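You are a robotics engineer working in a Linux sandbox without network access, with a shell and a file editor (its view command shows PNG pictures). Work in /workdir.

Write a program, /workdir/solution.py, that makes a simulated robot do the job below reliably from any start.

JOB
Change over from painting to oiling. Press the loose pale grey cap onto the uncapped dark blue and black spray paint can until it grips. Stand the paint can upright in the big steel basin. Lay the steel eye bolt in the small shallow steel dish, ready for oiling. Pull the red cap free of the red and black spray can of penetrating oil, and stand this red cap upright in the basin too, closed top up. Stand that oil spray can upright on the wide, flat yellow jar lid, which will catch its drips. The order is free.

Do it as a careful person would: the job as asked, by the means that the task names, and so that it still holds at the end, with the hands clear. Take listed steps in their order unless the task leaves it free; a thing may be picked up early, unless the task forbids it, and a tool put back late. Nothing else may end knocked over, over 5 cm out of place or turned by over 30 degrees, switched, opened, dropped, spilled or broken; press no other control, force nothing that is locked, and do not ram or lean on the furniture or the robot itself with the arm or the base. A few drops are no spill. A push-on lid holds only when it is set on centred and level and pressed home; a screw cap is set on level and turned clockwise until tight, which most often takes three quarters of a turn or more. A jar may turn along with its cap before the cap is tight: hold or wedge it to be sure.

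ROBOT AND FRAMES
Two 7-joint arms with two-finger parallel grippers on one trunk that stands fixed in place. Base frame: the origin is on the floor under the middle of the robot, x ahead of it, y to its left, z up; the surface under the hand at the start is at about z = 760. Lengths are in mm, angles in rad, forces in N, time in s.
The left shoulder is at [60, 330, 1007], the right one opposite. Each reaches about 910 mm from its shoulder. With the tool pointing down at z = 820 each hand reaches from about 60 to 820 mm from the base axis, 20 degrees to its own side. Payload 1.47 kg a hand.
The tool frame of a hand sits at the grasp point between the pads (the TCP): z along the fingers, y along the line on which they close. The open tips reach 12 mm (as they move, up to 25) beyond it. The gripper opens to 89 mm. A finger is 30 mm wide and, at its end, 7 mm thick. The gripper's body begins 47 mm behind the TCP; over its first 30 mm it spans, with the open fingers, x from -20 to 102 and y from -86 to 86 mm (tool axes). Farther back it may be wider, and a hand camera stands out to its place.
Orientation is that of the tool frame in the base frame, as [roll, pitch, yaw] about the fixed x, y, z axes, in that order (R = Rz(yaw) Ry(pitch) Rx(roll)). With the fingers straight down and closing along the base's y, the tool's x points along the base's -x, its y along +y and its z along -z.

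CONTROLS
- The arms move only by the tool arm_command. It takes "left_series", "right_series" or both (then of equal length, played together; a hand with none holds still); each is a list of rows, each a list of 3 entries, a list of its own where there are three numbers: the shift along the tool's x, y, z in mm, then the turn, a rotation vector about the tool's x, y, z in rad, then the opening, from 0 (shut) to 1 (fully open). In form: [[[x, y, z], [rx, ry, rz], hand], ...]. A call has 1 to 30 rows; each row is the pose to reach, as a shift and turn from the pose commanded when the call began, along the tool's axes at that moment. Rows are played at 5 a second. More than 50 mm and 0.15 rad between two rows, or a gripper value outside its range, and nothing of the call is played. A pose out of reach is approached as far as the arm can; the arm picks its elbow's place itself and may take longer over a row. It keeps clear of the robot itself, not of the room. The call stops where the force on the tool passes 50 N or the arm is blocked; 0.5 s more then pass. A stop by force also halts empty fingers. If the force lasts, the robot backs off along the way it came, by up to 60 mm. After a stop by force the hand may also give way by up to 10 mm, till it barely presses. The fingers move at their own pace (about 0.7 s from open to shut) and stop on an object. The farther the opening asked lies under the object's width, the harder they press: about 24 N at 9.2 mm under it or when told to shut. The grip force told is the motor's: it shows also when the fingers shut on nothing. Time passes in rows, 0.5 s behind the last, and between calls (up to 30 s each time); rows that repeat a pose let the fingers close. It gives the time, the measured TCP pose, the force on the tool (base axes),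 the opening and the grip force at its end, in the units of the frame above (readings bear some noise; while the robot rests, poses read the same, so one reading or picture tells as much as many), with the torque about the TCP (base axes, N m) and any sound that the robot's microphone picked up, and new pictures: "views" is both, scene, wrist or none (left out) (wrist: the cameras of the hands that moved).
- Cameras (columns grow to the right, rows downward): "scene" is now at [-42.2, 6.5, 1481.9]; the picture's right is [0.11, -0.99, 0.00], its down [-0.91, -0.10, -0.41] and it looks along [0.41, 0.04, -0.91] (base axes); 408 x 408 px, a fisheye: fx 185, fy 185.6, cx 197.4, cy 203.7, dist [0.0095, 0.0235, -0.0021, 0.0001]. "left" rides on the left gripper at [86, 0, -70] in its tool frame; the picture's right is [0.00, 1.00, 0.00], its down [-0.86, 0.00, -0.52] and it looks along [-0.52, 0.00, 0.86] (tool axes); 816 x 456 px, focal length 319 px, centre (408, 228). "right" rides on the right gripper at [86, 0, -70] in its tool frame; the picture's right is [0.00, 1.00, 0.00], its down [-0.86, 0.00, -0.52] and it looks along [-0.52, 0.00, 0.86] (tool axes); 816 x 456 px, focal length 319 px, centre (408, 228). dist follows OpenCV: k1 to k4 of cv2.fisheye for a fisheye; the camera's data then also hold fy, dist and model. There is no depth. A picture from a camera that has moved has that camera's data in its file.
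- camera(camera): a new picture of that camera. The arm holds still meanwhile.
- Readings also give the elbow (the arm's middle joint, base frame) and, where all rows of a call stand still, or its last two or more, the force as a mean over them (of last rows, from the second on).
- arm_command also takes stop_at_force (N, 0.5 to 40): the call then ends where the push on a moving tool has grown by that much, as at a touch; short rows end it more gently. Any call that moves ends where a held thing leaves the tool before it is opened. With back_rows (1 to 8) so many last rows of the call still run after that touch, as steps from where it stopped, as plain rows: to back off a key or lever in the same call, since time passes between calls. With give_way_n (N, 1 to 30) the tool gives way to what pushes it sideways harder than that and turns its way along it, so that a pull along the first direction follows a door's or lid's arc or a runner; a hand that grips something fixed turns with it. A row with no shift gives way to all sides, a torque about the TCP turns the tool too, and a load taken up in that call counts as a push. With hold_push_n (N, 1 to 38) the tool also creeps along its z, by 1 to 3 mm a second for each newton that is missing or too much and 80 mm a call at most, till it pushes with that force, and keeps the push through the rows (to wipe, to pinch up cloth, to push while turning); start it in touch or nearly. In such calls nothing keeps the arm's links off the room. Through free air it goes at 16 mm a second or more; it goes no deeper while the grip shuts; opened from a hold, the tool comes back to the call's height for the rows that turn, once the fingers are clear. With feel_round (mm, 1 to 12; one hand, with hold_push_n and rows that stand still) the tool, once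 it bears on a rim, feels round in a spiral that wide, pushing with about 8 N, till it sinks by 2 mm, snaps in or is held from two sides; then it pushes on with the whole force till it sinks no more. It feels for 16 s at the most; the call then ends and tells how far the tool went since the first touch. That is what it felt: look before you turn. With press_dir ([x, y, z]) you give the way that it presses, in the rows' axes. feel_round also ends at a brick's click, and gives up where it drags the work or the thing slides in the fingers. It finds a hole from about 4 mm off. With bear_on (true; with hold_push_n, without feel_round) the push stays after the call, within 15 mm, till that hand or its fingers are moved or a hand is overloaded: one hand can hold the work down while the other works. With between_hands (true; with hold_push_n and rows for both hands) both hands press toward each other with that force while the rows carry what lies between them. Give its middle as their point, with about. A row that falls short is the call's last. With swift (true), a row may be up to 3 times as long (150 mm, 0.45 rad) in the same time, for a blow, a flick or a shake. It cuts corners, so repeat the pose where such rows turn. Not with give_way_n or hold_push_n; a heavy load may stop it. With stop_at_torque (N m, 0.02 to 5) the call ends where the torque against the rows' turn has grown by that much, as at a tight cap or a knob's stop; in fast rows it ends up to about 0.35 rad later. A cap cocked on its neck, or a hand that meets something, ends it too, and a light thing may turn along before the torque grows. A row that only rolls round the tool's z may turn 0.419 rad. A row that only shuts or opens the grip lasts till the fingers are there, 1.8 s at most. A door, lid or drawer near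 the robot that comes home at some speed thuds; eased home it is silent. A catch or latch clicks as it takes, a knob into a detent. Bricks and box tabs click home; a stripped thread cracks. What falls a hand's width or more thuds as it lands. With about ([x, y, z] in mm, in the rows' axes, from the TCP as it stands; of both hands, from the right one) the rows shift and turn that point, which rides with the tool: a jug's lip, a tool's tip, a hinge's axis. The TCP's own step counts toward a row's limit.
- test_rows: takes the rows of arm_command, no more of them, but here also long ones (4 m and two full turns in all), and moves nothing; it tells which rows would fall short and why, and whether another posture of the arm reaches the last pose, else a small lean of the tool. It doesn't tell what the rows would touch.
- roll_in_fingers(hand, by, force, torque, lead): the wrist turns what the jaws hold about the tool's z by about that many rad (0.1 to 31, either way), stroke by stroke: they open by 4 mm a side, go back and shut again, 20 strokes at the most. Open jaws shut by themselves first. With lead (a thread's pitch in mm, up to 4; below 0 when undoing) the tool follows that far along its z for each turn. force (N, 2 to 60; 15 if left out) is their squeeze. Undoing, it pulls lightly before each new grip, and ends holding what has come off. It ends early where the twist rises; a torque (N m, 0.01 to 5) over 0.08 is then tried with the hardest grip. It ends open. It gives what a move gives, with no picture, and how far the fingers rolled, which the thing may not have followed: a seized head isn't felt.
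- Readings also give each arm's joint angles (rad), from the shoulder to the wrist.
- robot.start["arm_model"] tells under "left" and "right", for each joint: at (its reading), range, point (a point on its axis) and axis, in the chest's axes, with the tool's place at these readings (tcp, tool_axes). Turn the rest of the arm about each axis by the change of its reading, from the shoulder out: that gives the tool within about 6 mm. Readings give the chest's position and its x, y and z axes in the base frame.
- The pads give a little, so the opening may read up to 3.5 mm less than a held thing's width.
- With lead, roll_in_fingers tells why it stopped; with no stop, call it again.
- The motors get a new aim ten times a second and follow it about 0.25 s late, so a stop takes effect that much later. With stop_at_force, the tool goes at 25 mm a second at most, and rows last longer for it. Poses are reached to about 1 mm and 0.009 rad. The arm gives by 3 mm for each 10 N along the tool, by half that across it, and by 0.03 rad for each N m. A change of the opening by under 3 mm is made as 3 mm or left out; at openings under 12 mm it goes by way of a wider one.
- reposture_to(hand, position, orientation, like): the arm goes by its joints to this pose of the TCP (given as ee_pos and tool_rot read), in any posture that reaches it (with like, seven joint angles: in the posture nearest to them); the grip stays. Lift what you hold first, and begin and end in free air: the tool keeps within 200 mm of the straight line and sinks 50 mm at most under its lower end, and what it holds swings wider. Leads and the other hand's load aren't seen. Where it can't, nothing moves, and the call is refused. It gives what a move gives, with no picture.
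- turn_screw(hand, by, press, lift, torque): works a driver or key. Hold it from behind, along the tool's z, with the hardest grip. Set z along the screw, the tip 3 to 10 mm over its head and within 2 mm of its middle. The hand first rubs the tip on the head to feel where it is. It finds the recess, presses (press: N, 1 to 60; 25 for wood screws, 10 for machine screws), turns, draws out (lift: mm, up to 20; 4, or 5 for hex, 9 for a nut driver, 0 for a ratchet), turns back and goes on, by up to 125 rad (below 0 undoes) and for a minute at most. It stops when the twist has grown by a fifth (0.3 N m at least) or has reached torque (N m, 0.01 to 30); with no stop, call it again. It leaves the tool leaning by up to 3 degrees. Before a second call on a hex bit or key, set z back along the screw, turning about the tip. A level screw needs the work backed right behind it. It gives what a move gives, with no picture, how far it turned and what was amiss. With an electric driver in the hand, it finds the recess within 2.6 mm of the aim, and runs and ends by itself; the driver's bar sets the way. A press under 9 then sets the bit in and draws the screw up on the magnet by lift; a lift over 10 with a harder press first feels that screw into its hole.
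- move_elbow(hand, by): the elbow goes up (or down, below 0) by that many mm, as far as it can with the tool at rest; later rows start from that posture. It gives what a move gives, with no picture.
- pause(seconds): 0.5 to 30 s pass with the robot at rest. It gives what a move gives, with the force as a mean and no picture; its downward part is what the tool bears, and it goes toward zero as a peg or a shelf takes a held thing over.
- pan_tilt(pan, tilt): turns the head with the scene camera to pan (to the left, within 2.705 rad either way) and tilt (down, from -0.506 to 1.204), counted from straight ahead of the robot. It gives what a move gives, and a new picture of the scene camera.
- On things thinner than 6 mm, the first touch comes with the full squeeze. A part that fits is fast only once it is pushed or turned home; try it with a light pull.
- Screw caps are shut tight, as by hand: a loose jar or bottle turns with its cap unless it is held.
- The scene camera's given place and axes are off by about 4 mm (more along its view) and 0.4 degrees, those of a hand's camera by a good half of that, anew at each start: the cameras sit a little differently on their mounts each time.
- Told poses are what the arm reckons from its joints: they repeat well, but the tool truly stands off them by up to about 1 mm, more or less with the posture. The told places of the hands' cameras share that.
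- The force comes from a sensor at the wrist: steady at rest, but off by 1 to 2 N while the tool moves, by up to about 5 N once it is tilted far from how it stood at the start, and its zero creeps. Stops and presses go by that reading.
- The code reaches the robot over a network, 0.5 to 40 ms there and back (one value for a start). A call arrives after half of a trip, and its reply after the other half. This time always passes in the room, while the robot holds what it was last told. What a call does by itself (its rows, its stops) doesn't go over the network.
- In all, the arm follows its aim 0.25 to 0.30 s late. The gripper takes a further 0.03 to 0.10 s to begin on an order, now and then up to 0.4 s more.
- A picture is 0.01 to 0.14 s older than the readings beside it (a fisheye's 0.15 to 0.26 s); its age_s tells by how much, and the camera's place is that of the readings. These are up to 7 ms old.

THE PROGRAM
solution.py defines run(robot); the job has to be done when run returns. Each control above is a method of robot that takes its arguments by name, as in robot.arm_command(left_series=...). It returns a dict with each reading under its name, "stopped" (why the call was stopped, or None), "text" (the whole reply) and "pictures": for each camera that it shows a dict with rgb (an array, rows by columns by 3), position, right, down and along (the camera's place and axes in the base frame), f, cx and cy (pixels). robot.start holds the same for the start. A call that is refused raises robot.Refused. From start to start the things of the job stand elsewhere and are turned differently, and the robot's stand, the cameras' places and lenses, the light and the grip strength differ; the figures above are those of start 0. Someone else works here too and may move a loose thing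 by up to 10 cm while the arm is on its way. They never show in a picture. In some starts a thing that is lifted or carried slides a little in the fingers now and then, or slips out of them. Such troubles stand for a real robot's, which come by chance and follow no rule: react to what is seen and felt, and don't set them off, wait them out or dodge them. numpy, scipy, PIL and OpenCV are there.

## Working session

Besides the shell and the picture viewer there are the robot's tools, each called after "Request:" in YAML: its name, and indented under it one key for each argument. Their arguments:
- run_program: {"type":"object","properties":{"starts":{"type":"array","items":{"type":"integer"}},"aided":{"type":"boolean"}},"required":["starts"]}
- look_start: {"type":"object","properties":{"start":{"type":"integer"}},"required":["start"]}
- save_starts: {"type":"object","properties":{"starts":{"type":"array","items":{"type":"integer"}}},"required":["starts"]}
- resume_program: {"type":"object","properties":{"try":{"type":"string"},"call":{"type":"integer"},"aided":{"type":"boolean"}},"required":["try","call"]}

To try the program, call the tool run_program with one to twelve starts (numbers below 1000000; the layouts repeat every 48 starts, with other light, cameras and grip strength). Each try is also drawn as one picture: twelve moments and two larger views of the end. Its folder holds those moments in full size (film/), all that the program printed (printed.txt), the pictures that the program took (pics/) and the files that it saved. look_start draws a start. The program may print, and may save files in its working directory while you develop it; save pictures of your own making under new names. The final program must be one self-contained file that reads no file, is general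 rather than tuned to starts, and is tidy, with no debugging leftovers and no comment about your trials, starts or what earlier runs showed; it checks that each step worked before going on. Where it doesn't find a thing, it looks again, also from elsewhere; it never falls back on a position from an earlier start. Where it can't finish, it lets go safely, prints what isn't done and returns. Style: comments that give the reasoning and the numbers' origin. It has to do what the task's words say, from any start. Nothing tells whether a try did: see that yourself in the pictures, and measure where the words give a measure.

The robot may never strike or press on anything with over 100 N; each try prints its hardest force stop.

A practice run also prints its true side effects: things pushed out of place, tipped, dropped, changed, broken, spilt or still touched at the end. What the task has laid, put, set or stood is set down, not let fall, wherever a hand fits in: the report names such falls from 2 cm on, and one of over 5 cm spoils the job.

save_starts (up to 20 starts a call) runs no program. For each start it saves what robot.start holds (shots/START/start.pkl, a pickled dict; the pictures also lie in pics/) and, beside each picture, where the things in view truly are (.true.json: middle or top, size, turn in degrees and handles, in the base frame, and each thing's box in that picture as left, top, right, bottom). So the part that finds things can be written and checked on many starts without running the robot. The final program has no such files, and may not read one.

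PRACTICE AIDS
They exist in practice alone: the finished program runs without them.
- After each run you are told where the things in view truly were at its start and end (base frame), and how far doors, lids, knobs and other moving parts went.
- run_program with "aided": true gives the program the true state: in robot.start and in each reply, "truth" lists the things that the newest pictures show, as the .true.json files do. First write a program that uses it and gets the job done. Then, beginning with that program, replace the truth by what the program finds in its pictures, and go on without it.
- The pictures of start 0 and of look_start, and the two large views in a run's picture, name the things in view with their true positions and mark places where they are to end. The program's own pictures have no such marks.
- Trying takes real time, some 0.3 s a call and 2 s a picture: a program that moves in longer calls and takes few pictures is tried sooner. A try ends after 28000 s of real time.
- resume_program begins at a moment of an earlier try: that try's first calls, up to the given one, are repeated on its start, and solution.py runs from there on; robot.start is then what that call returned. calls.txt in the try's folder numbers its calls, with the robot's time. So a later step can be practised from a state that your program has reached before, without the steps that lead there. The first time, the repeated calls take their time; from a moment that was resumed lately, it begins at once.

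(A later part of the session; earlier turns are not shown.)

```bash
cd /workdir && cat src/4_plan.py
```

```text
# ---------------------------------------------------------------------------
# Planning: grasps, places to set down, and ways between them.  Room and reach
# decide what may be done; the weights in the costs only rank what remains.
# ---------------------------------------------------------------------------

HEADINGS = np.arange(-180, 180, 15) * DEG
LEANS = np.array([20, 10, 30, 0, 40, 50, -20]) * DEG  # best first: 20 gives view and reach
STAND_OFF = 95.0  # from this far back the camera has the thing in the middle of its picture
CLOSE_BY = 60.0  # from this far back the tips are still clear of a can's nozzle
LEAST_ROOM = 5.0  # twice the error of a place seen from close by
GOOD_ROOM = 25.0
TIGHT_ROOM = 12.0  # a load passes things this closely only where GOOD_ROOM would mean going over them
CARRY_HEIGHT = 28.0  # over what is under a load, which may slide down in the fingers by 20
MOST_ACROSS = 270.0  # any farther over the middle and a hand would near the parked one
ROOM_COST = 0.08  # per mm under GOOD_ROOM, against 1 for each radian of wrist turn

# A place for a load: its base, an extra cost, and the bearing of its axis where that matters.
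Spot = namedtuple("Spot", "base cost bearing", defaults=(0.0, None))
# A way to take a thing: grasp(thing) gives the pose for the thing as it was last seen.
Pick = namedtuple("Pick", "cost arm grasp")
NO_PICK = Pick(np.inf, None, None)


def grasp_opening(thing):
    """The bolt is taken with narrow jaws, as the tips then no longer advance while shutting."""
    return 26.0 if thing.kind == "eye bolt" else FULL_OPENING


def held_width(thing):
    return 2 * (BOLT_RADIUS if thing.kind == "eye bolt" else thing.shape.radius)


def release_opening(thing):
    """Seven to spare on each side; wider jaws would come near a vessel's wall."""
    return held_width(thing) + 14


def grip_point(thing):
    upside_down = thing.toppled and not thing.lying
    return thing.at(thing.shape.length - thing.shape.grip if upside_down else thing.shape.grip)


def grasps(thing):
    """Groups of grasp poses, the best group first; in a group the thing sits alike in the hand."""
    place = grip_point(thing)
    if not thing.lying:
        return [np.array([[*place, 0, lean, heading] for heading in HEADINGS]) for lean in LEANS]
    if thing.toppled:  # held at its middle, it stays level
        return [np.array([[*thing.middle, 0, lean, bearing(thing.axis * sense)]])
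                for lean in (0, 12 * DEG, -12 * DEG) for sense in (1, -1)]
    # A small lean or tilt only serves to reach a far bolt; the tips must still get low enough.
    groups = []
    for tilt, lean, _ in sorted(box([0, 8, -8], [0, 12, -12, 24, -24], [0]) * DEG,
                                key=lambda angles: 1.6 * abs(angles[0]) + abs(angles[1])):
        for heading in bearing(thing.axis), bearing(-thing.axis):
            pose = np.array([0, 0, 0, tilt, lean, heading])
            tips = placed(hand_points(grasp_opening(thing)), pose)
            pose[:3] = place - tip_reach(0) * rotation(pose)[:, 2]
            pose[2] = place[2] - BOLT_RADIUS + 1 - tips[:, 2].min()
            groups.append(pose[None])
    return groups


def unwound(arm, poses):
    """The poses with headings within half a turn of outward, as the wrist can take them."""
    poses = np.array(poses)
    outward = arm.chain.outward(poses)
    poses[..., 5] = outward + wrap(poses[..., 5] - outward)
    return poses


def room(arm, poses, points, things, wrist_up=False, wrist_play=0):
    """The clearance of hand and wrist at each pose; below zero where it cannot be taken."""
    flat = poses.reshape(-1, 6)
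    joints, reached = arm.chain.solve(flat, wrist_up)
    hand, wrist = placed(points, flat), arm.chain.wrist_points(joints)
    lowest = np.where(points[:, 2] > -40, BENCH - 3, BENCH + 15)  # only the fingers may come near the bench
    reached &= (hand[..., 2] > lowest).all(1) & (wrist[..., 2].min(1) > BENCH + 30)
    reached &= apart(wrist, arm.chain.shoulder * [1, -1, 1]).min(1) > 170  # the robot keeps off its other arm
    for pose in arm.unreached:
        reached &= (apart(flat, pose) > 60) | (abs(wrap(flat[:, 3:] - pose[3:])).max(1) > 12 * DEG)
    least = np.minimum(clearance(hand, things), clearance(wrist, things) - wrist_play)
    return np.where(reached, least, -1).reshape(poses.shape[:-1])


def price(arm, poses, rooms):
    """The cost of each pose: for a turned wrist, for little room, and for crossing to the other side."""
    twist = abs(poses[:, 5] - arm.chain.outward(poses))
    across = np.maximum(0, -arm.sign * poses[:, 1])
    cost = twist + ROOM_COST * np.maximum(0, GOOD_ROOM - rooms) + (across / 150) ** 2
    return np.where((rooms >= LEAST_ROOM) & (across < MOST_ACROSS), cost, np.inf)


def raised(arm, pose):
    """A pose over this one at which the hand clears everything, drawn in as far as reach needs."""
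    hanging = pose[2] - placed(arm.points(), pose)[:, 2].min()
    high = shifted(pose, UP * max(0, TRAVEL_HEIGHT - 25 + hanging - pose[2]))
    tries = shifted(np.tile(high, (12, 1)), np.arange(12)[:, None] * -20 * level(arm.chain.outward(pose)))
    return tries[np.argmax(arm.chain.solve(tries)[1])]


def grasp_rooms(arm, poses, opening, things):
    """The clearance at the grasps, on the way in along the fingers, and above that."""
    off = backed(poses, STAND_OFF)
    way = np.stack([poses, backed(poses, STAND_OFF / 2), off], 1)
    points = hand_points(opening)
    over = clearance(placed(points, shifted(off, 60 * UP)), things)
    return np.minimum(room(arm, way, points, things).min(1), over)


def best_placement(arm, load, spots, things, near):
    """The pose that sets the load on one of the spots at least cost from the near pose, and that cost."""
    # Whether it stands or lies, the load is set down as it was taken up.
    lean = math.atan2(load.axis[0], -load.axis[2])
    lean -= round((lean - near[4]) / (90 * DEG)) * 90 * DEG
    angles = near[3] if load.kind == "eye bolt" else 0, lean
    poses, extra = [], []
    for spot in spots:
        headings = np.r_[near[5], HEADINGS]
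        if spot.bearing is not None:
            headings = [near[5] + spot.bearing - bearing(load.out_of_tool(near).axis)]
        for heading in headings:
            pose = np.array([0, 0, 0, *angles, heading])
            poses.append(shifted(pose, spot.base - load.out_of_tool(pose).base))
            extra.append(spot.cost)
    poses = unwound(arm, np.reshape(poses, (-1, 6)))
    if not len(poses):
        return None, np.inf
    points = hand_points(release_opening(load))
    body = placed(load.points(), poses)
    over = shifted(poses, np.maximum(0, lift_needed(body, things, TIGHT_ROOM) + CARRY_HEIGHT)[:, None] * UP)
    way = np.stack([poses, over, backed(poses, STAND_OFF)], 1)
    rooms = room(arm, way, points, things).min(1)
    # What the load stands on is not in its way, so only things reaching above its foot count.
    body[..., 2] = np.maximum(body[..., 2], body[..., 2].min(1, keepdims=True) + 12)
    fits = clearance(body, [thing for thing in things if CAP_OF.get(thing.kind) != load.kind])
    costs = price(arm, poses, np.minimum(rooms, np.where(fits > 8, 1e3, fits))) + extra
    costs += 0.6 * abs(poses[:, 5] - near[5]) + apart(poses, near) / 150
    return poses[np.argmin(costs)], costs.min()


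def best_pick(arms, thing, spots, things):
    """The best grasp from which the same hand can also set the thing on one of the spots."""
    best = NO_PICK
    for group, candidates in enumerate(grasps(thing)):
        if best.cost < 1 + 0.3 * group:
            break
        for arm in arms:
            poses = unwound(arm, candidates)
            costs = price(arm, poses, grasp_rooms(arm, poses, grasp_opening(thing), things))
            costs[arm.chain.solve(poses)[0][:, 5] < Chain.LEAST_PITCH] = np.inf
            index = np.argmin(costs)
            cost = costs[index] + 0.3 * group + apart(thing.foot, arm.chain.shoulder) / 1000
            if cost < best.cost:
                load = thing.into_tool(poses[index])
                cost += best_placement(arm, load, spots, things, poses[index])[1]
            if cost < best.cost:
                best = Pick(cost, arm, lambda seen, group=group, index=index: grasps(seen)[group][index])
    return best


def tipping_grasps(thing):
    """Grasps from which the hand can roll a toppled thing a quarter turn, the way its fingers point.

    One that lies then stands on its foot; one that is upside down then lies.
    """
    ways = [bearing(-thing.axis)] if thing.lying else HEADINGS[::2]
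    return np.array([[*grip_point(thing), 0, sense * lean * DEG, way + (sense < 0) * np.pi]
                     for lean in (45, 55, 35, 65, 25) for sense in (1, -1) for way in ways])


def tipping_path(thing, grasp, count):
    """The poses of that quarter turn.  It is made about the leading edge, which bears a can's weight."""
    sense = np.sign(grasp[4])
    way = sense * level(grasp[5])
    edge = thing.base + way * (thing.shape.length / 2 if thing.lying else thing.shape.radius)
    turns = np.linspace(0, 90 * DEG, count)
    poses = np.tile(grasp, (count, 1))
    poses[:, :3] = edge + Rotation.from_rotvec(turns[:, None] * np.cross(UP, way)).apply(grasp[:3] - edge)
    poses[:, 2] += 8 * (turns / turns[-1]) ** 2  # it ends just clear of the bench, to be set down by feel
    poses[:, 4] -= sense * turns
    return poses


def best_tipping(arms, thing, things, inland):
    """The best grasp for a quarter turn of a toppled thing where it is."""
    best = NO_PICK
    for arm in arms:
        poses = unwound(arm, tipping_grasps(thing))
        paths = np.array([tipping_path(thing, pose, 6) for pose in poses])
        bodies = np.array([placed(thing.into_tool(path[0]).points(), path) for path in paths])
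        way = np.concatenate([paths, backed(paths[:, -1:], STAND_OFF)], 1)
        # In so wide a swing the arm may pick a posture with the wrist well off the one reckoned here.
        rooms = np.min([grasp_rooms(arm, poses, FULL_OPENING, things), clearance(bodies, things).min(1),
                        room(arm, way, hand_points(FULL_OPENING), things, wrist_play=45).min(1),
                        inland(bodies[:, -1]).min(1) + 20], 0)
        # Leaning backward, the camera is low and sees the thing poorly on the way in.
        costs = price(arm, poses, rooms) + abs(abs(poses[:, 4]) - 45 * DEG) + 2 * np.maximum(0, -poses[:, 4])
        if costs.min() < best.cost:
            best = Pick(costs.min(), arm, lambda seen, index=np.argmin(costs): tipping_grasps(seen)[index])
    return best


def carry_path(arm, end, things, inland):
    """A way for the load to the end's place that stays as low as it can.

    A low load does little harm should it slip, so a way round a tall thing is
    preferred to one over it.  The way ends above the end, or at it if that is high enough.
    """
    start, points = arm.pose, arm.points()
    aside = np.cross(UP, level(bearing(end[:3] - start[:3])))
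    vias = [start + (end - start) / 2]
    if apart(start, end) > 60:
        vias += [shifted(start + (end - start) * part, aside * swerve)
                 for swerve in (70, -70, 140, -140, 220, -220) for part in (0.25, 0.5, 0.75)]
    ways = []
    for via in vias[:1] + [via for via in vias[1:] if inland(via) > 20]:
        poses = np.vstack([start, between([start, via, end], 15)])
        along = np.r_[0, np.cumsum(apart(poses[1:], poses[:-1]))]
        cloud = placed(points, poses)
        floor = poses[:, 2] + lift_needed(cloud, [], 0)
        # Rise in good time: flat for a step either side of an obstacle, then down at two in one.
        fall = 2 * np.maximum(0, abs(along[:, None] - along) - 16)
        for margin, penalty in (GOOD_ROOM, 0), (TIGHT_ROOM, 200):
            need = poses[:, 2] + lift_needed(cloud, things, margin) + CARRY_HEIGHT
            need[-1] = max(need[-1], end[2])
            heights = (need - fall).max(1)
            cost = along[-1] + np.trapezoid(heights - floor - CARRY_HEIGHT, along) / 25 + penalty
            ways.append((cost, np.c_[poses[:, :2], heights, poses[:, 3:]]))
    for _, poses in sorted(ways, key=lambda way: way[0]):
        if arm.chain.solve(poses, slack=15)[1].all():  # in passing, the elbow may open a little more
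            return poses
    raise Trouble(f"no way to carry the {arm.load.kind}")


SideHold = namedtuple("SideHold", "cost hold pull")
HOLD_HEIGHT = 85.0  # the pads lie on the can's body, well under the other hand's tips
HOLD_LEAN = 78 * DEG  # any steeper and the holding hand's camera would hang over the cap
PULL = 50.0  # the cap's rim, 130 up the can, must rise over the nozzle at 162


def hold_pose(can, heading):
    """The TCP stops 4 short of the axis, which keeps the palm well off the can."""
    return backed([*can.at(HOLD_HEIGHT), 0, HOLD_LEAN, heading], 4)


def plan_uncapping(left, right, can, things):
    """Poses at which the left hand holds the can from the side and the right pulls its cap."""
    holds = np.array([hold_pose(can, heading) for heading in np.arange(-105, -44, 10) * DEG])
    off = backed(holds, STAND_OFF + 25)
    high = off.copy()
    high[:, 2] = left.home[2]
    way = np.stack([holds, off, (off + high) / 2, high], 1)
    hold_rooms = room(left, way, hand_points(FULL_OPENING), things, wrist_up=True).min(1)
    best = SideHold(np.inf, None, None)
    for hold, hold_room in zip(holds, hold_rooms):
        if hold_room < GOOD_ROOM:
            continue
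        # Facing the holding hand, the pulling hand has its fingers to either side of it.
        pulls = unwound(right, [[*can.at(can.shape.grip), 0, lean * DEG, hold[5] + np.pi + turn * DEG]
                                for lean in (10, 20, 30) for turn in (-40, -20, 0)])
        holder = cKDTree(placed(hand_points(FULL_OPENING), hold))
        rooms = np.minimum(grasp_rooms(right, pulls, FULL_OPENING, things),
                           room(right, shifted(pulls, PULL * UP), hand_points(FULL_OPENING), things))
        hands_apart = holder.query(placed(hand_points(FULL_OPENING), pulls))[0].min(1)
        costs = price(right, pulls, np.where(hands_apart > GOOD_ROOM, rooms, -1))
        costs += abs(hold[5] + 75 * DEG) + abs(wrap(pulls[:, 5] - hold[5] - np.pi)) * 1.5
        best = min(best, SideHold(costs.min(), hold, pulls[np.argmin(costs)]), key=lambda plan: plan.cost)
    return best if best.hold is not None else None
```

```bash
cd /workdir && sed -n 1,290p src/5_job.py
```

```text
# ---------------------------------------------------------------------------
# The job
# ---------------------------------------------------------------------------

SEAT = 147.5  # height of the grey cap's rim on the paint can
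BASIN_SPREAD = 39.0  # cap and can stand this far off the middle: 12 apart, 5 inside the flat of the floor
# How far off the middle a thing counts as in place.  A can or cap has 52 of play
# in the basin and 23 on the lid; a bolt within 45 lies inside the dish's wall at 65.
IN_BASIN, ON_LID, IN_DISH = 56.0, 18.0, 45.0
MOST_SLIDE = 26.0  # a load that touches higher than this rests on something else
LEAST_WEIGHT = 1.4  # N; the cans weigh 2.8 and 3.9, a cap next to nothing
TOUCH = 4.0  # N; the force reads up to 2 N off while the hand moves
# For a hand on its own side: x, y, height over the bench and lean.  From the first
# the two cameras see all that is in reach; the others look behind things.
VIEWPOINTS = (500, 220, 380, 35), (380, 60, 330, 20), (650, 80, 330, 30), (470, 450, 330, 25)
MIDDLE = 540, 30  # both hands reach here with ease, and the left one also from the side
ELBOW_ROOM = 200.0  # a can farther than this from a thing is not in the way of a hand that takes it
TRIES = 8  # of one part of the job before it is given up
ROUNDS = 60  # the job takes 6 or 7 when nothing goes wrong

# A part of the job.  ready: what it needs is known and stands.  waits: it is better done later.
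Part = namedtuple("Part", "words done ready action waits", defaults=(False,))


class Job:
    def __init__(self, robot):
        readings = dict(robot.start)
        self.left, self.right = self.arms = [Arm(robot, side, readings) for side in ("left", "right")]
        self.scene = Scene(self.arms)
        self.things = self.scene.things
        self.cap_grips = False
        self.misses = 0  # how often a thing was not where the hand came for it
        self.unplaced = set()  # wherever these fell, they are yet to be set down by hand

    # -- moving about and looking ------------------------------------------

    def others(self, *names):
        return [thing for name, thing in self.things.items() if name not in names]

    def travel(self, arm, pose):
        """Takes an empty hand up over everything, across, and down to the pose."""
        self.park(self.right if arm is self.left else self.left)
        if arm.bent_back:
            self.park(arm)  # this sets its posture right
        arm.move(raised(arm, arm.pose), raised(arm, pose), pose)

    def park(self, arm):
        if not arm.parked:
            arm.opening = FULL_OPENING
            high = raised(arm, arm.pose)
            arm.move(high, raised(arm, np.r_[high[:2], arm.home[2:5], high[5]]))
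            arm.reposture(arm.home)
            arm.parked = True

    def look(self, arm, need=None):
        """Takes a picture; the plan is void if a thing has moved or the needed one is not seen."""
        before = dict(self.things)
        self.scene.look(arm)
        if need and need not in self.scene.seen:
            self.scene.lost.add(need)
            self.misses += 1
            raise Trouble(f"the {need} is not where it was")
        for name, new in self.things.items():
            if new.kind != before[name].kind or np.linalg.norm(new.foot - before[name].foot) > 20:
                raise Changed(f"the {name} has moved")

    def survey(self, views=()):
        """Looks over the bench with each hand, and from more places as long as something is missing."""
        views = list(views)
        # A look-alike that has misled the search would do so again from the same place.
        first = max(0, self.misses - 1) if self.scene.missing() else 0
        for index, (x, y, height, lean) in enumerate(np.roll(VIEWPOINTS, -first, 0)):
            if index and not self.scene.missing():
                break
            for arm in self.arms:
                self.travel(arm, np.array([x, arm.sign * y, BENCH + height, 0, lean * DEG, 0]))
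                views.append(self.scene.look(arm))
            self.scene.search(views)

    # -- taking, carrying and setting down ---------------------------------

    def inland(self, points):
        """How far inside the area that the job's things span; there the bench is sure to be bare."""
        sides = ConvexHull(self.scene.ground).equations
        return -(points[..., :2] @ sides[:, :2].T + sides[:, 2]).max(-1)

    def free_spots(self, name):
        """Bare places for a thing, the best first."""
        grid = box(np.arange(250, 800, 30), np.arange(-300, 400, 30), [BENCH])  # what is in easy reach
        outside = np.all([apart(grid, thing.middle) > thing.shape.radius for thing in self.others(name)], 0)
        grid = grid[outside & (self.inland(grid) > 45)]
        space = clearance(grid[:, None], self.others(name)) - SHAPES[name].radius
        costs = apart(grid, MIDDLE) / 100 + ROOM_COST * np.maximum(0, 50 - space)
        return [Spot(grid[i], costs[i]) for i in np.argsort(costs) if space[i] > GOOD_ROOM]

    def approach(self, name, pick):
        """Brings the open hand round the thing, correcting the grasp by looks from ever closer."""
        def aim():
            return unwound(arm, pick.grasp(self.things[name]))

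        arm = pick.arm
        if arm is None:
            raise OutOfReach(name)
        arm.opening = FULL_OPENING
        off = backed(aim(), STAND_OFF)
        high = raised(arm, off)
        self.travel(arm, high)
        if high[2] - off[2] > 50:  # see that nothing has come into the way before going down
            self.look(arm)
        for distance in STAND_OFF, CLOSE_BY:
            arm.move(backed(aim(), distance))
            self.look(arm, need=name)
        thing, grasp = self.things[name], aim()
        if grasp_rooms(arm, grasp[None], grasp_opening(thing), self.others(name))[0] < LEAST_ROOM / 2:
            raise Trouble(f"there is no room for the hand at the {name}")
        arm.opening = grasp_opening(thing)
        arm.move(backed(grasp, CLOSE_BY - 8), within=1.2)
        if name == "eye bolt":  # the bench itself gives the height
            if not arm.feel(shifted(grasp, 8 * UP), TOUCH, 5.0):
                arm.feel(shifted(grasp, -5 * UP), TOUCH / 2)
            arrived = arm.pose[2] < grasp[2] + 2.5
            arm.move(shifted(arm.pose, 1.0 * UP))
        else:
            arrived = not arm.feel(grasp, TOUCH, 5.0)
        if not arrived:
            arm.move(backed(grasp, STAND_OFF))
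            raise Trouble(f"the fingers met something on their way round the {name}")
        if name != "eye bolt":  # shutting on a can that was moved meanwhile could knock it over
            try:
                self.look(arm, need=name)
            except Trouble:
                arm.move(backed(grasp, STAND_OFF))
                raise

    def grip(self, name, pick):
        """Gets hold of a thing.  Returns the arm."""
        self.approach(name, pick)
        arm, thing = pick.arm, self.things[name]
        arm.tare = arm.read("contact_force")[2]
        arm.set_opening(held_width(thing) - FULL_SQUEEZE)
        if not arm.grips or arm.gap > held_width(thing) + 3:
            self.release(arm, grasp_opening(thing))
            self.scene.lost.add(name)
            raise Trouble(f"the fingers missed the {name}")
        arm.load = self.things.pop(name).into_tool(arm.measured())
        arm.load.foot[1] -= arm.load.at(arm.load.shape.grip)[1]  # the fingers have centred it
        return arm

    def take(self, name, goal):
        """Picks the thing up with a grasp that also suits the goal.  Returns the arm."""
        arm = self.grip(name, best_pick(self.arms, self.things[name], goal(), self.others(name)))
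        self.unplaced.discard(name)
        arm.move(shifted(arm.pose, CARRY_HEIGHT * UP))
        self.weigh(arm)
        return arm

    def carry(self, arm, path):
        """Moves with a load.  A can that slid down on to the bench would be dragged till it
        tips, so while one hangs low it goes slowly and a change in its weight stops the move."""
        if name_of(arm.load.kind) not in CAP_OF:
            return arm.move(*path)
        poses = between([arm.pose, *path], CARRY_STEP)
        low = lift_needed(placed(arm.points(), poses), [], 0) > -2 * CARRY_HEIGHT
        for run in np.split(np.arange(len(poses)), np.flatnonzero(np.diff(low)) + 1):
            if not low[run[0]]:
                arm.move(*poses[run])
            elif arm.play(poses[run], stop_at_force=TOUCH / 2):
                break
        self.weigh(arm)

    def weigh(self, arm):
        """Checks that a can still hangs in the fingers."""
        name = name_of(arm.load.kind)
        if name not in CAP_OF or arm.weight > LEAST_WEIGHT:
            return
        # Either it has slid down on to something, or only its cap is left in the fingers.
        can, high = arm.load.out_of_tool(arm.pose), arm.pose
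        foot = np.r_[can.foot[:2], BENCH]
        if can.kind == name or "pop" not in arm.heard and arm.feel(shifted(high, -10 * UP), TOUCH):
            self.scene.put(Thing(can.kind, foot))
            self.release(arm, FULL_OPENING)
            raise Dropped(can.kind, arm)
        arm.move(high)
        self.leave_can(name, arm, foot)
        self.cap_grips &= name != "paint can"
        raise Trouble(f"the {CAP_OF[name]} came off by itself")

    def leave_can(self, name, arm, foot):
        """Notes that the hand holds only the cap, and that its can stands bare."""
        can, cap = arm.load, CAP_OF[name]
        self.scene.put(Thing(name, foot))
        arm.load = Thing(cap, can.at(can.shape.length - SHAPES[cap].length), can.axis)

    def bring(self, arm, goal, target=None, short=0.0):
        """Carries the load to just over its goal, looking on the way.  Returns the final pose.

        With short, the hand stops that far before the goal, where its load does not hide it.
        """
        for _ in range(12):
            end, cost = best_placement(arm, arm.load, goal(), self.others(), arm.pose)
            if not np.isfinite(cost):
                raise OutOfReach(name_of(arm.load.kind))
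            stop = shifted(end, -short * level(end[5]))
            stop[2] += max(0, lift_needed(placed(arm.points(), end), self.others(), TIGHT_ROOM) + CARRY_HEIGHT)
            if apart(arm.pose, stop) < 15 and abs(arm.pose[3:] - stop[3:]).max() < 0.15 \
                    and (target is None or target in self.scene.seen):
                return end
            path = carry_path(arm, stop, self.others(), self.inland)
            leg = np.cumsum(apart(path[1:], path[:-1])) < 200  # look again after this much way
            self.carry(arm, path[np.r_[True, leg]])
            self.scene.look(arm)
            if target in self.scene.lost:
                raise Trouble(f"the {target} is not where it was")
        raise Trouble(f"the place for the {arm.load.kind} could not be made out")

    def lower(self, arm, end):
        """Goes over the end pose and down; tells whether the load came to bear at about that height."""
        arm.move(np.r_[end[:2], arm.pose[2], end[3:]], within=1.0)
        arm.feel(shifted(end, 10 * UP), TOUCH, 5.0)
        return arm.feel(shifted(end, -12 * UP), TOUCH / 2) and arm.pose[2] - end[2] < MOST_SLIDE

    def release(self, arm, opening):
        arm.load = None
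        arm.set_opening(opening)
        arm.move(backed(arm.pose, STAND_OFF))

    def let_go(self, arm, end):
        """Leaves the load where the end pose has it, and sees that it stays there."""
        thing = arm.load.out_of_tool(end).settled()
        name = self.scene.put(thing)
        self.release(arm, release_opening(thing))
        self.look(arm, need=name)

    def set_down(self, arm, goal, target=None):
        """Carries the load to its goal and lets go once it is seen and felt to stand there."""
        for _ in range(3):
            end = self.bring(arm, goal, target)
            over = np.r_[end[:2], arm.pose[2], end[3:]]
            before = self.things.get(target)
            bears = self.lower(arm, end)
            self.scene.look(arm)
            stayed = not target or (target not in self.scene.lost and apart(self.things[target].foot, before.foot) < 10)
            if bears and stayed:
                return self.let_go(arm, end)
            arm.move(over)
        raise Trouble(f"the {arm.load.kind} did not come to rest as it should")

    def transfer(self, name, goal, target=None):
        self.set_down(self.take(name, goal), goal, target)

    def bring_nearer(self, name):
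        """Moves a thing to the middle of the bench, where both hands can get at it."""
        spots = [spot for spot in self.free_spots(name) if apart(spot.base, self.things[name].foot) > 50]
        self.transfer(name, lambda: spots[:8])

    def clear_way_to(self, name):
        """Moves the nearest standing can away from a thing that no hand can get at."""
        known = self.scene.known()
        cans = [can for can in CAP_OF if can != name and {can, name} <= set(known) and not known[can].toppled
                and apart(known[can].foot, known[name].middle) < ELBOW_ROOM]
        if not cans:
            raise OutOfReach(name)
        can = min(cans, key=lambda can: apart(known[can].foot, known[name].middle))
        spots = sorted(self.free_spots(can), key=lambda spot: -apart(spot.base, known[name].middle))
        self.transfer(can, lambda: [Spot(spot.base, rank / 3) for rank, spot in enumerate(spots[:48:4])])

    def make_room_for_tipping(self, name):
        """Lays a toppled thing at the place, and in the direction, in which it is most easily rolled."""
        thing, others = self.things[name], self.others(name)
        goals = []
        for spot in self.free_spots(name)[:20:2]:
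            for way in HEADINGS[::3] if thing.lying else [None]:
                moved = Thing(thing.kind, thing.foot, thing.axis if way is None else level(way))
                moved.foot += spot.base - moved.base
                cost = best_tipping(self.arms, moved, others, self.inland).cost
                goals += [Spot(spot.base, cost + spot.cost / 2, way)] if np.isfinite(cost) else []
        self.transfer(name, lambda: goals)

    def set_upright(self, name):
        """Rolls a toppled thing a quarter turn toward upright."""
        pick = best_tipping(self.arms, self.things[name], self.others(name), self.inland)
        if pick.arm is None:
            return self.make_room_for_tipping(name)
        arm = self.grip(name, pick)
        path = tipping_path(arm.load.out_of_tool(arm.measured()), arm.pose, 30)
        end = shifted(path[-1], -8 * UP)
        # As the hand tilts its force reads up to 5 N off, and a can's weight of 4 N comes on to it.
        if arm.play(path, stop_at_force=12) or not self.lower(arm, end):
            raise Trouble(f"the {name} did not roll as it should")
        self.let_go(arm, end)
```

```bash
cd /workdir && sed -n 290,560p src/5_job.py
```

```text
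        self.let_go(arm, end)

    # -- the parts of the job ----------------------------------------------

    def basin_spots(self, name):
        basin = self.things["basin"]
        floor = basin.at(basin.shape.floor)
        # Each takes the side away from the other, which leaves that one room and the shorter way in.
        rival = self.things.get("paint can" if name == "red cap" else "red cap", basin)
        # The hand has most room when it faces straight in or out, so the sides match its headings.
        away = HEADINGS[np.argmax(level(HEADINGS) @ (floor - rival.foot))]
        return [Spot(floor + BASIN_SPREAD * level(away + turn), 1 - math.cos(turn))
                for turn in np.arange(12) * 30 * DEG]

    def uncap_oil_can(self):
        can = self.things["oil can"]
        plan = plan_uncapping(self.left, self.right, can, self.others("oil can"))
        if plan is None:
            return self.make_room_for_uncapping()
        left, right = self.arms
        heading = plan.hold[5]
        off = backed(plan.hold, STAND_OFF + 25)
        high = np.r_[off[:2], left.home[2], off[3:]]
        self.park(right)
        self.park(left)
        left.reposture(high, wrist_up=True)
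        try:
            self.look(left)
            for distance in STAND_OFF + 25, CLOSE_BY + 5:
                left.move(backed(hold_pose(self.things["oil can"], heading), distance))
                self.look(left, need="oil can")
            # From the side 1 N tips the can, too little to feel, so the hand
            # looks on in steps too short to push it over should it be moved.
            hold = hold_pose(self.things["oil can"], heading)
            for distance in 44, 22, 0:
                left.move(backed(hold, distance))
                self.look(left, need="oil can")
            left.set_opening(held_width(can) - FULL_SQUEEZE)
            if not left.grips:
                raise Trouble("the fingers missed the oil can")
            self.pull_cap(plan.pull)
        finally:
            if abs(left.pose[2] - off[2]) < 40:
                left.set_opening(FULL_OPENING)
            left.move(np.r_[off[:2], max(off[2], left.pose[2]), off[3:]], high)
            left.reposture(left.home)
            left.parked = True
        self.set_down(right, lambda: self.basin_spots("red cap"), "basin")

    def pull_cap(self, pull):
        left, right = self.arms
        off = backed(pull, STAND_OFF)
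        right.move(raised(right, off), off)
        try:
            self.look(right)
            can = self.things["oil can"]
            pull[:3] = can.at(can.shape.grip)
            # The holding fingers have centred the can between them.
            across = rotation(left.pose)[:, 1]
            pull[:3] += across * (across @ (left.measured()[:3] - pull[:3]))
            right.move(backed(pull, CLOSE_BY - 8), within=1.2)
            if right.feel(pull, TOUCH, 5.0):
                raise Trouble("the fingers met something on their way round the red cap")
            right.tare = right.read("contact_force")[2]
            right.set_opening(held_width(can) - FULL_SQUEEZE)
            # The two arms together give about 2 mm for each newton, so the way must be long.
            stopped = right.play(between([pull, shifted(pull, 0.8 * PULL * UP)], 2.0))
            right.heard.clear()  # this pop is not the grey cap's
            if stopped or abs(right.weight) > 5:  # a free cap pulls with next to nothing
                right.move(pull)
                raise Trouble("the red cap did not come free")
            if not right.grips:
                self.scene.lost.add("oil can")
                raise Trouble("the fingers lost the red cap")
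        except Trouble:
            right.set_opening(FULL_OPENING)
            right.move(off)
            raise
        right.load = self.things["oil can"].into_tool(pull)
        self.leave_can("oil can", right, [*pull[:2], can.foot[2]])
        right.move(shifted(pull, (PULL + 15) * UP))

    def make_room_for_uncapping(self):
        for spot in self.free_spots("oil can"):
            moved = Thing("capped oil can", spot.base)
            if plan_uncapping(self.left, self.right, moved, self.others("oil can")) \
                    and apart(spot.base, self.things["oil can"].foot) > 20:
                return self.transfer("oil can", lambda: [spot])
        raise OutOfReach("oil can")

    def cap_paint_can(self):
        def seat():
            return [Spot(self.things["paint can"].at(SEAT))]

        try:
            arm = self.take("grey cap", seat)
            end = self.bring(arm, seat, "paint can", short=70)
        except OutOfReach:
            self.empty_hands()
            return self.bring_nearer("paint can")
        can = self.things["paint can"]
        over = np.r_[end[:2], arm.pose[2], end[3:]]
        arm.move(over)
        self.scene.look(arm)  # a last check, for the cap's rim must not come down on the nozzle
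        if "paint can" in self.scene.lost or apart(self.things["paint can"].foot, can.foot) > 8:
            raise Changed("the paint can has moved")
        if not self.lower(arm, end):
            arm.move(over)
            raise Trouble("the cap did not go over the paint can's dome")
        # The cap snaps on at about 12 N; pushed much harder, it would slide in the fingers.
        # Stretched out, the arm gives by 1 mm for each newton, so the way must be long.
        arm.heard.clear()
        arm.feel(shifted(arm.pose, -33 * UP), 17, 1.5)
        self.cap_grips = "snap" in arm.heard
        self.scene.put(Thing("capped paint can", can.foot))
        self.release(arm, FULL_OPENING)
        self.look(arm, need="paint can")

    def press_cap_home(self):
        """Presses with the fingertips on a cap that sits on its can but was not heard to snap."""
        can = self.things["paint can"]
        pick = best_pick(self.arms, can, [Spot(can.base)], self.others("paint can"))
        self.approach("paint can", pick)
        arm, can, press = pick.arm, self.things["paint can"], pick.arm.pose
        arm.move(backed(press, STAND_OFF))
        arm.set_opening(25)
        points = placed(hand_points(25), press)
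        tips = points[points[:, 2] < points[:, 2].min() + 1].mean(0)
        press = shifted(press, can.at(can.shape.length) - tips)
        arm.move(shifted(press, 15 * UP), within=1.0)
        pressed = arm.feel(shifted(press, -45 * UP), 24, 3.0)  # twice what the snap takes
        arm.move(shifted(press, 50 * UP))
        if not pressed:
            raise Trouble("the fingertips missed the grey cap")
        self.cap_grips = True  # lifting the can by its cap puts this to the test

    def stand_in_basin(self, name):
        if self.in_basin("paint can"):  # beside the tall can no hand can reach the floor
            return self.bring_nearer("paint can")
        try:
            self.transfer(name, lambda: self.basin_spots(name), "basin")
        except OutOfReach:
            if any(arm.load for arm in self.arms):
                raise
            if self.within("red cap", "basin", BASIN_SPREAD - 8) and name == "paint can":
                return self.stand_in_basin("red cap")  # it stands too near the middle
            self.bring_nearer(name)

    def put_in_middle(self, name, target):
        self.transfer(name, lambda: [Spot(self.things[target].at(SHAPES[target].floor))], target)

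    # -- what is done ------------------------------------------------------

    def within(self, name, vessel, distance):
        known = self.scene.known()
        return (name in known and vessel in known and name not in self.unplaced and not known[name].toppled
                and apart(known[name].middle, known[vessel].foot) < distance)

    def in_basin(self, name):
        return self.within(name, "basin", IN_BASIN)

    def parts(self):
        """The parts of the job, in the order in which they are best done."""
        known = self.scene.known()
        kinds = {thing.kind for thing in known.values() if not thing.toppled}
        capped = "capped paint can" in kinds and self.cap_grips

        def have(*wanted):
            return kinds.issuperset(wanted)

        return [
            *(Part(f"stand the {name} up again", False, True, lambda name=name: self.set_upright(name))
              for name in sorted(known) if known[name].toppled),
            Part("pull the red cap off the oil can", have("oil can"),
                 have("capped oil can", "basin"), self.uncap_oil_can),
            Part("stand the red cap in the basin", self.in_basin("red cap"),
                 have("red cap", "basin"), lambda: self.stand_in_basin("red cap")),
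            Part("stand the oil can on the yellow lid",
                 have("oil can") and self.within("oil can", "yellow lid", ON_LID),
                 have("oil can", "yellow lid"), lambda: self.put_in_middle("oil can", "yellow lid")),
            Part("set the grey cap on the paint can", have("capped paint can"),
                 have("grey cap", "paint can"), self.cap_paint_can),
            Part("press the grey cap home", capped, have("capped paint can"), self.press_cap_home),
            Part("stand the paint can in the basin", self.in_basin("paint can"),
                 capped and have("basin"), lambda: self.stand_in_basin("paint can"),
                 waits=not self.in_basin("red cap")),
            Part("lay the eye bolt in the dish", self.within("eye bolt", "dish", IN_DISH),
                 have("eye bolt", "dish"), lambda: self.put_in_middle("eye bolt", "dish")),
        ]

    # -- the whole ---------------------------------------------------------

    def empty_hands(self):
        """Sets down whatever is held: on a free spot, or if that fails where the hand is."""
        for arm in self.arms:
            if arm.load:
                spots = self.free_spots(name_of(arm.load.kind))[:10]
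                self.attempt(lambda: self.set_down(arm, lambda: spots))
            if arm.load:
                arm.feel(shifted(arm.pose, (lift_needed(placed(arm.points(), arm.pose), [], 0) - 5) * UP), TOUCH)
                self.release(arm, release_opening(arm.load))

    def attempt(self, action):
        """Returns the trouble that the action met, if any."""
        try:
            action()
        except Trouble as trouble:
            print(f"  {trouble}")
            if isinstance(trouble, Dropped):
                self.unplaced.add(name_of(trouble.kind))
                self.scene.fallen[name_of(trouble.kind)] = trouble.arm.pose[:3]
                self.cap_grips &= trouble.kind != "capped paint can"  # the jolt may have loosened it
                trouble.arm.set_opening(FULL_OPENING)
                trouble.arm.call("pause", seconds=2)  # time for it to come to rest
            return trouble
        return None

    def perform(self, action):
        """Attempts an action and sees to it that the hands are empty afterwards."""
        trouble = self.attempt(action)
        self.attempt(self.empty_hands)
        for arm in self.arms:
            self.cap_grips &= "pop" not in arm.heard
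            arm.heard.clear()
        return trouble

    def begin(self):
        views = [self.scene.look(arm) for arm in self.arms]
        for arm in self.arms:
            self.park(arm)
        self.survey(views)

    def work(self):
        """Does the job.  Returns the parts that are not done."""
        tries, put_off = Counter(), Counter()
        surveyed = not self.attempt(self.begin)
        for _ in range(ROUNDS):
            todo = [part for part in self.parts() if part.ready and not part.done and tries[part.words] < TRIES]
            if not surveyed and (not todo or self.scene.missing() and tries["search"] < TRIES):
                surveyed = not self.attempt(self.survey)
                tries["search"] += bool(self.scene.missing())
                continue
            if not todo:
                break
            # A part that waits goes first only once the others have been put off three times.
            part = min(todo, key=lambda part: put_off[part.words] + 2.5 * part.waits)
            print(f"Next: {part.words}")
            trouble, surveyed = self.perform(part.action), False
            tries[part.words] += 0.5 if isinstance(trouble, (Changed, Dropped)) else 1  # mere bad luck counts half
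            if isinstance(trouble, OutOfReach):
                put_off[part.words] += 1  # another part may clear the way; if none has, a can is moved aside
                if put_off[part.words] > 1 and not self.perform(lambda: self.clear_way_to(trouble.name)):
                    self.perform(part.action)
        for arm in self.arms:
            self.attempt(lambda: self.park(arm))
        return [part.words for part in self.parts() if not part.done]


def run(robot):
    undone = Job(robot).work()
    print("Not done: " + "; ".join(undone) if undone else "The job is done.")
```

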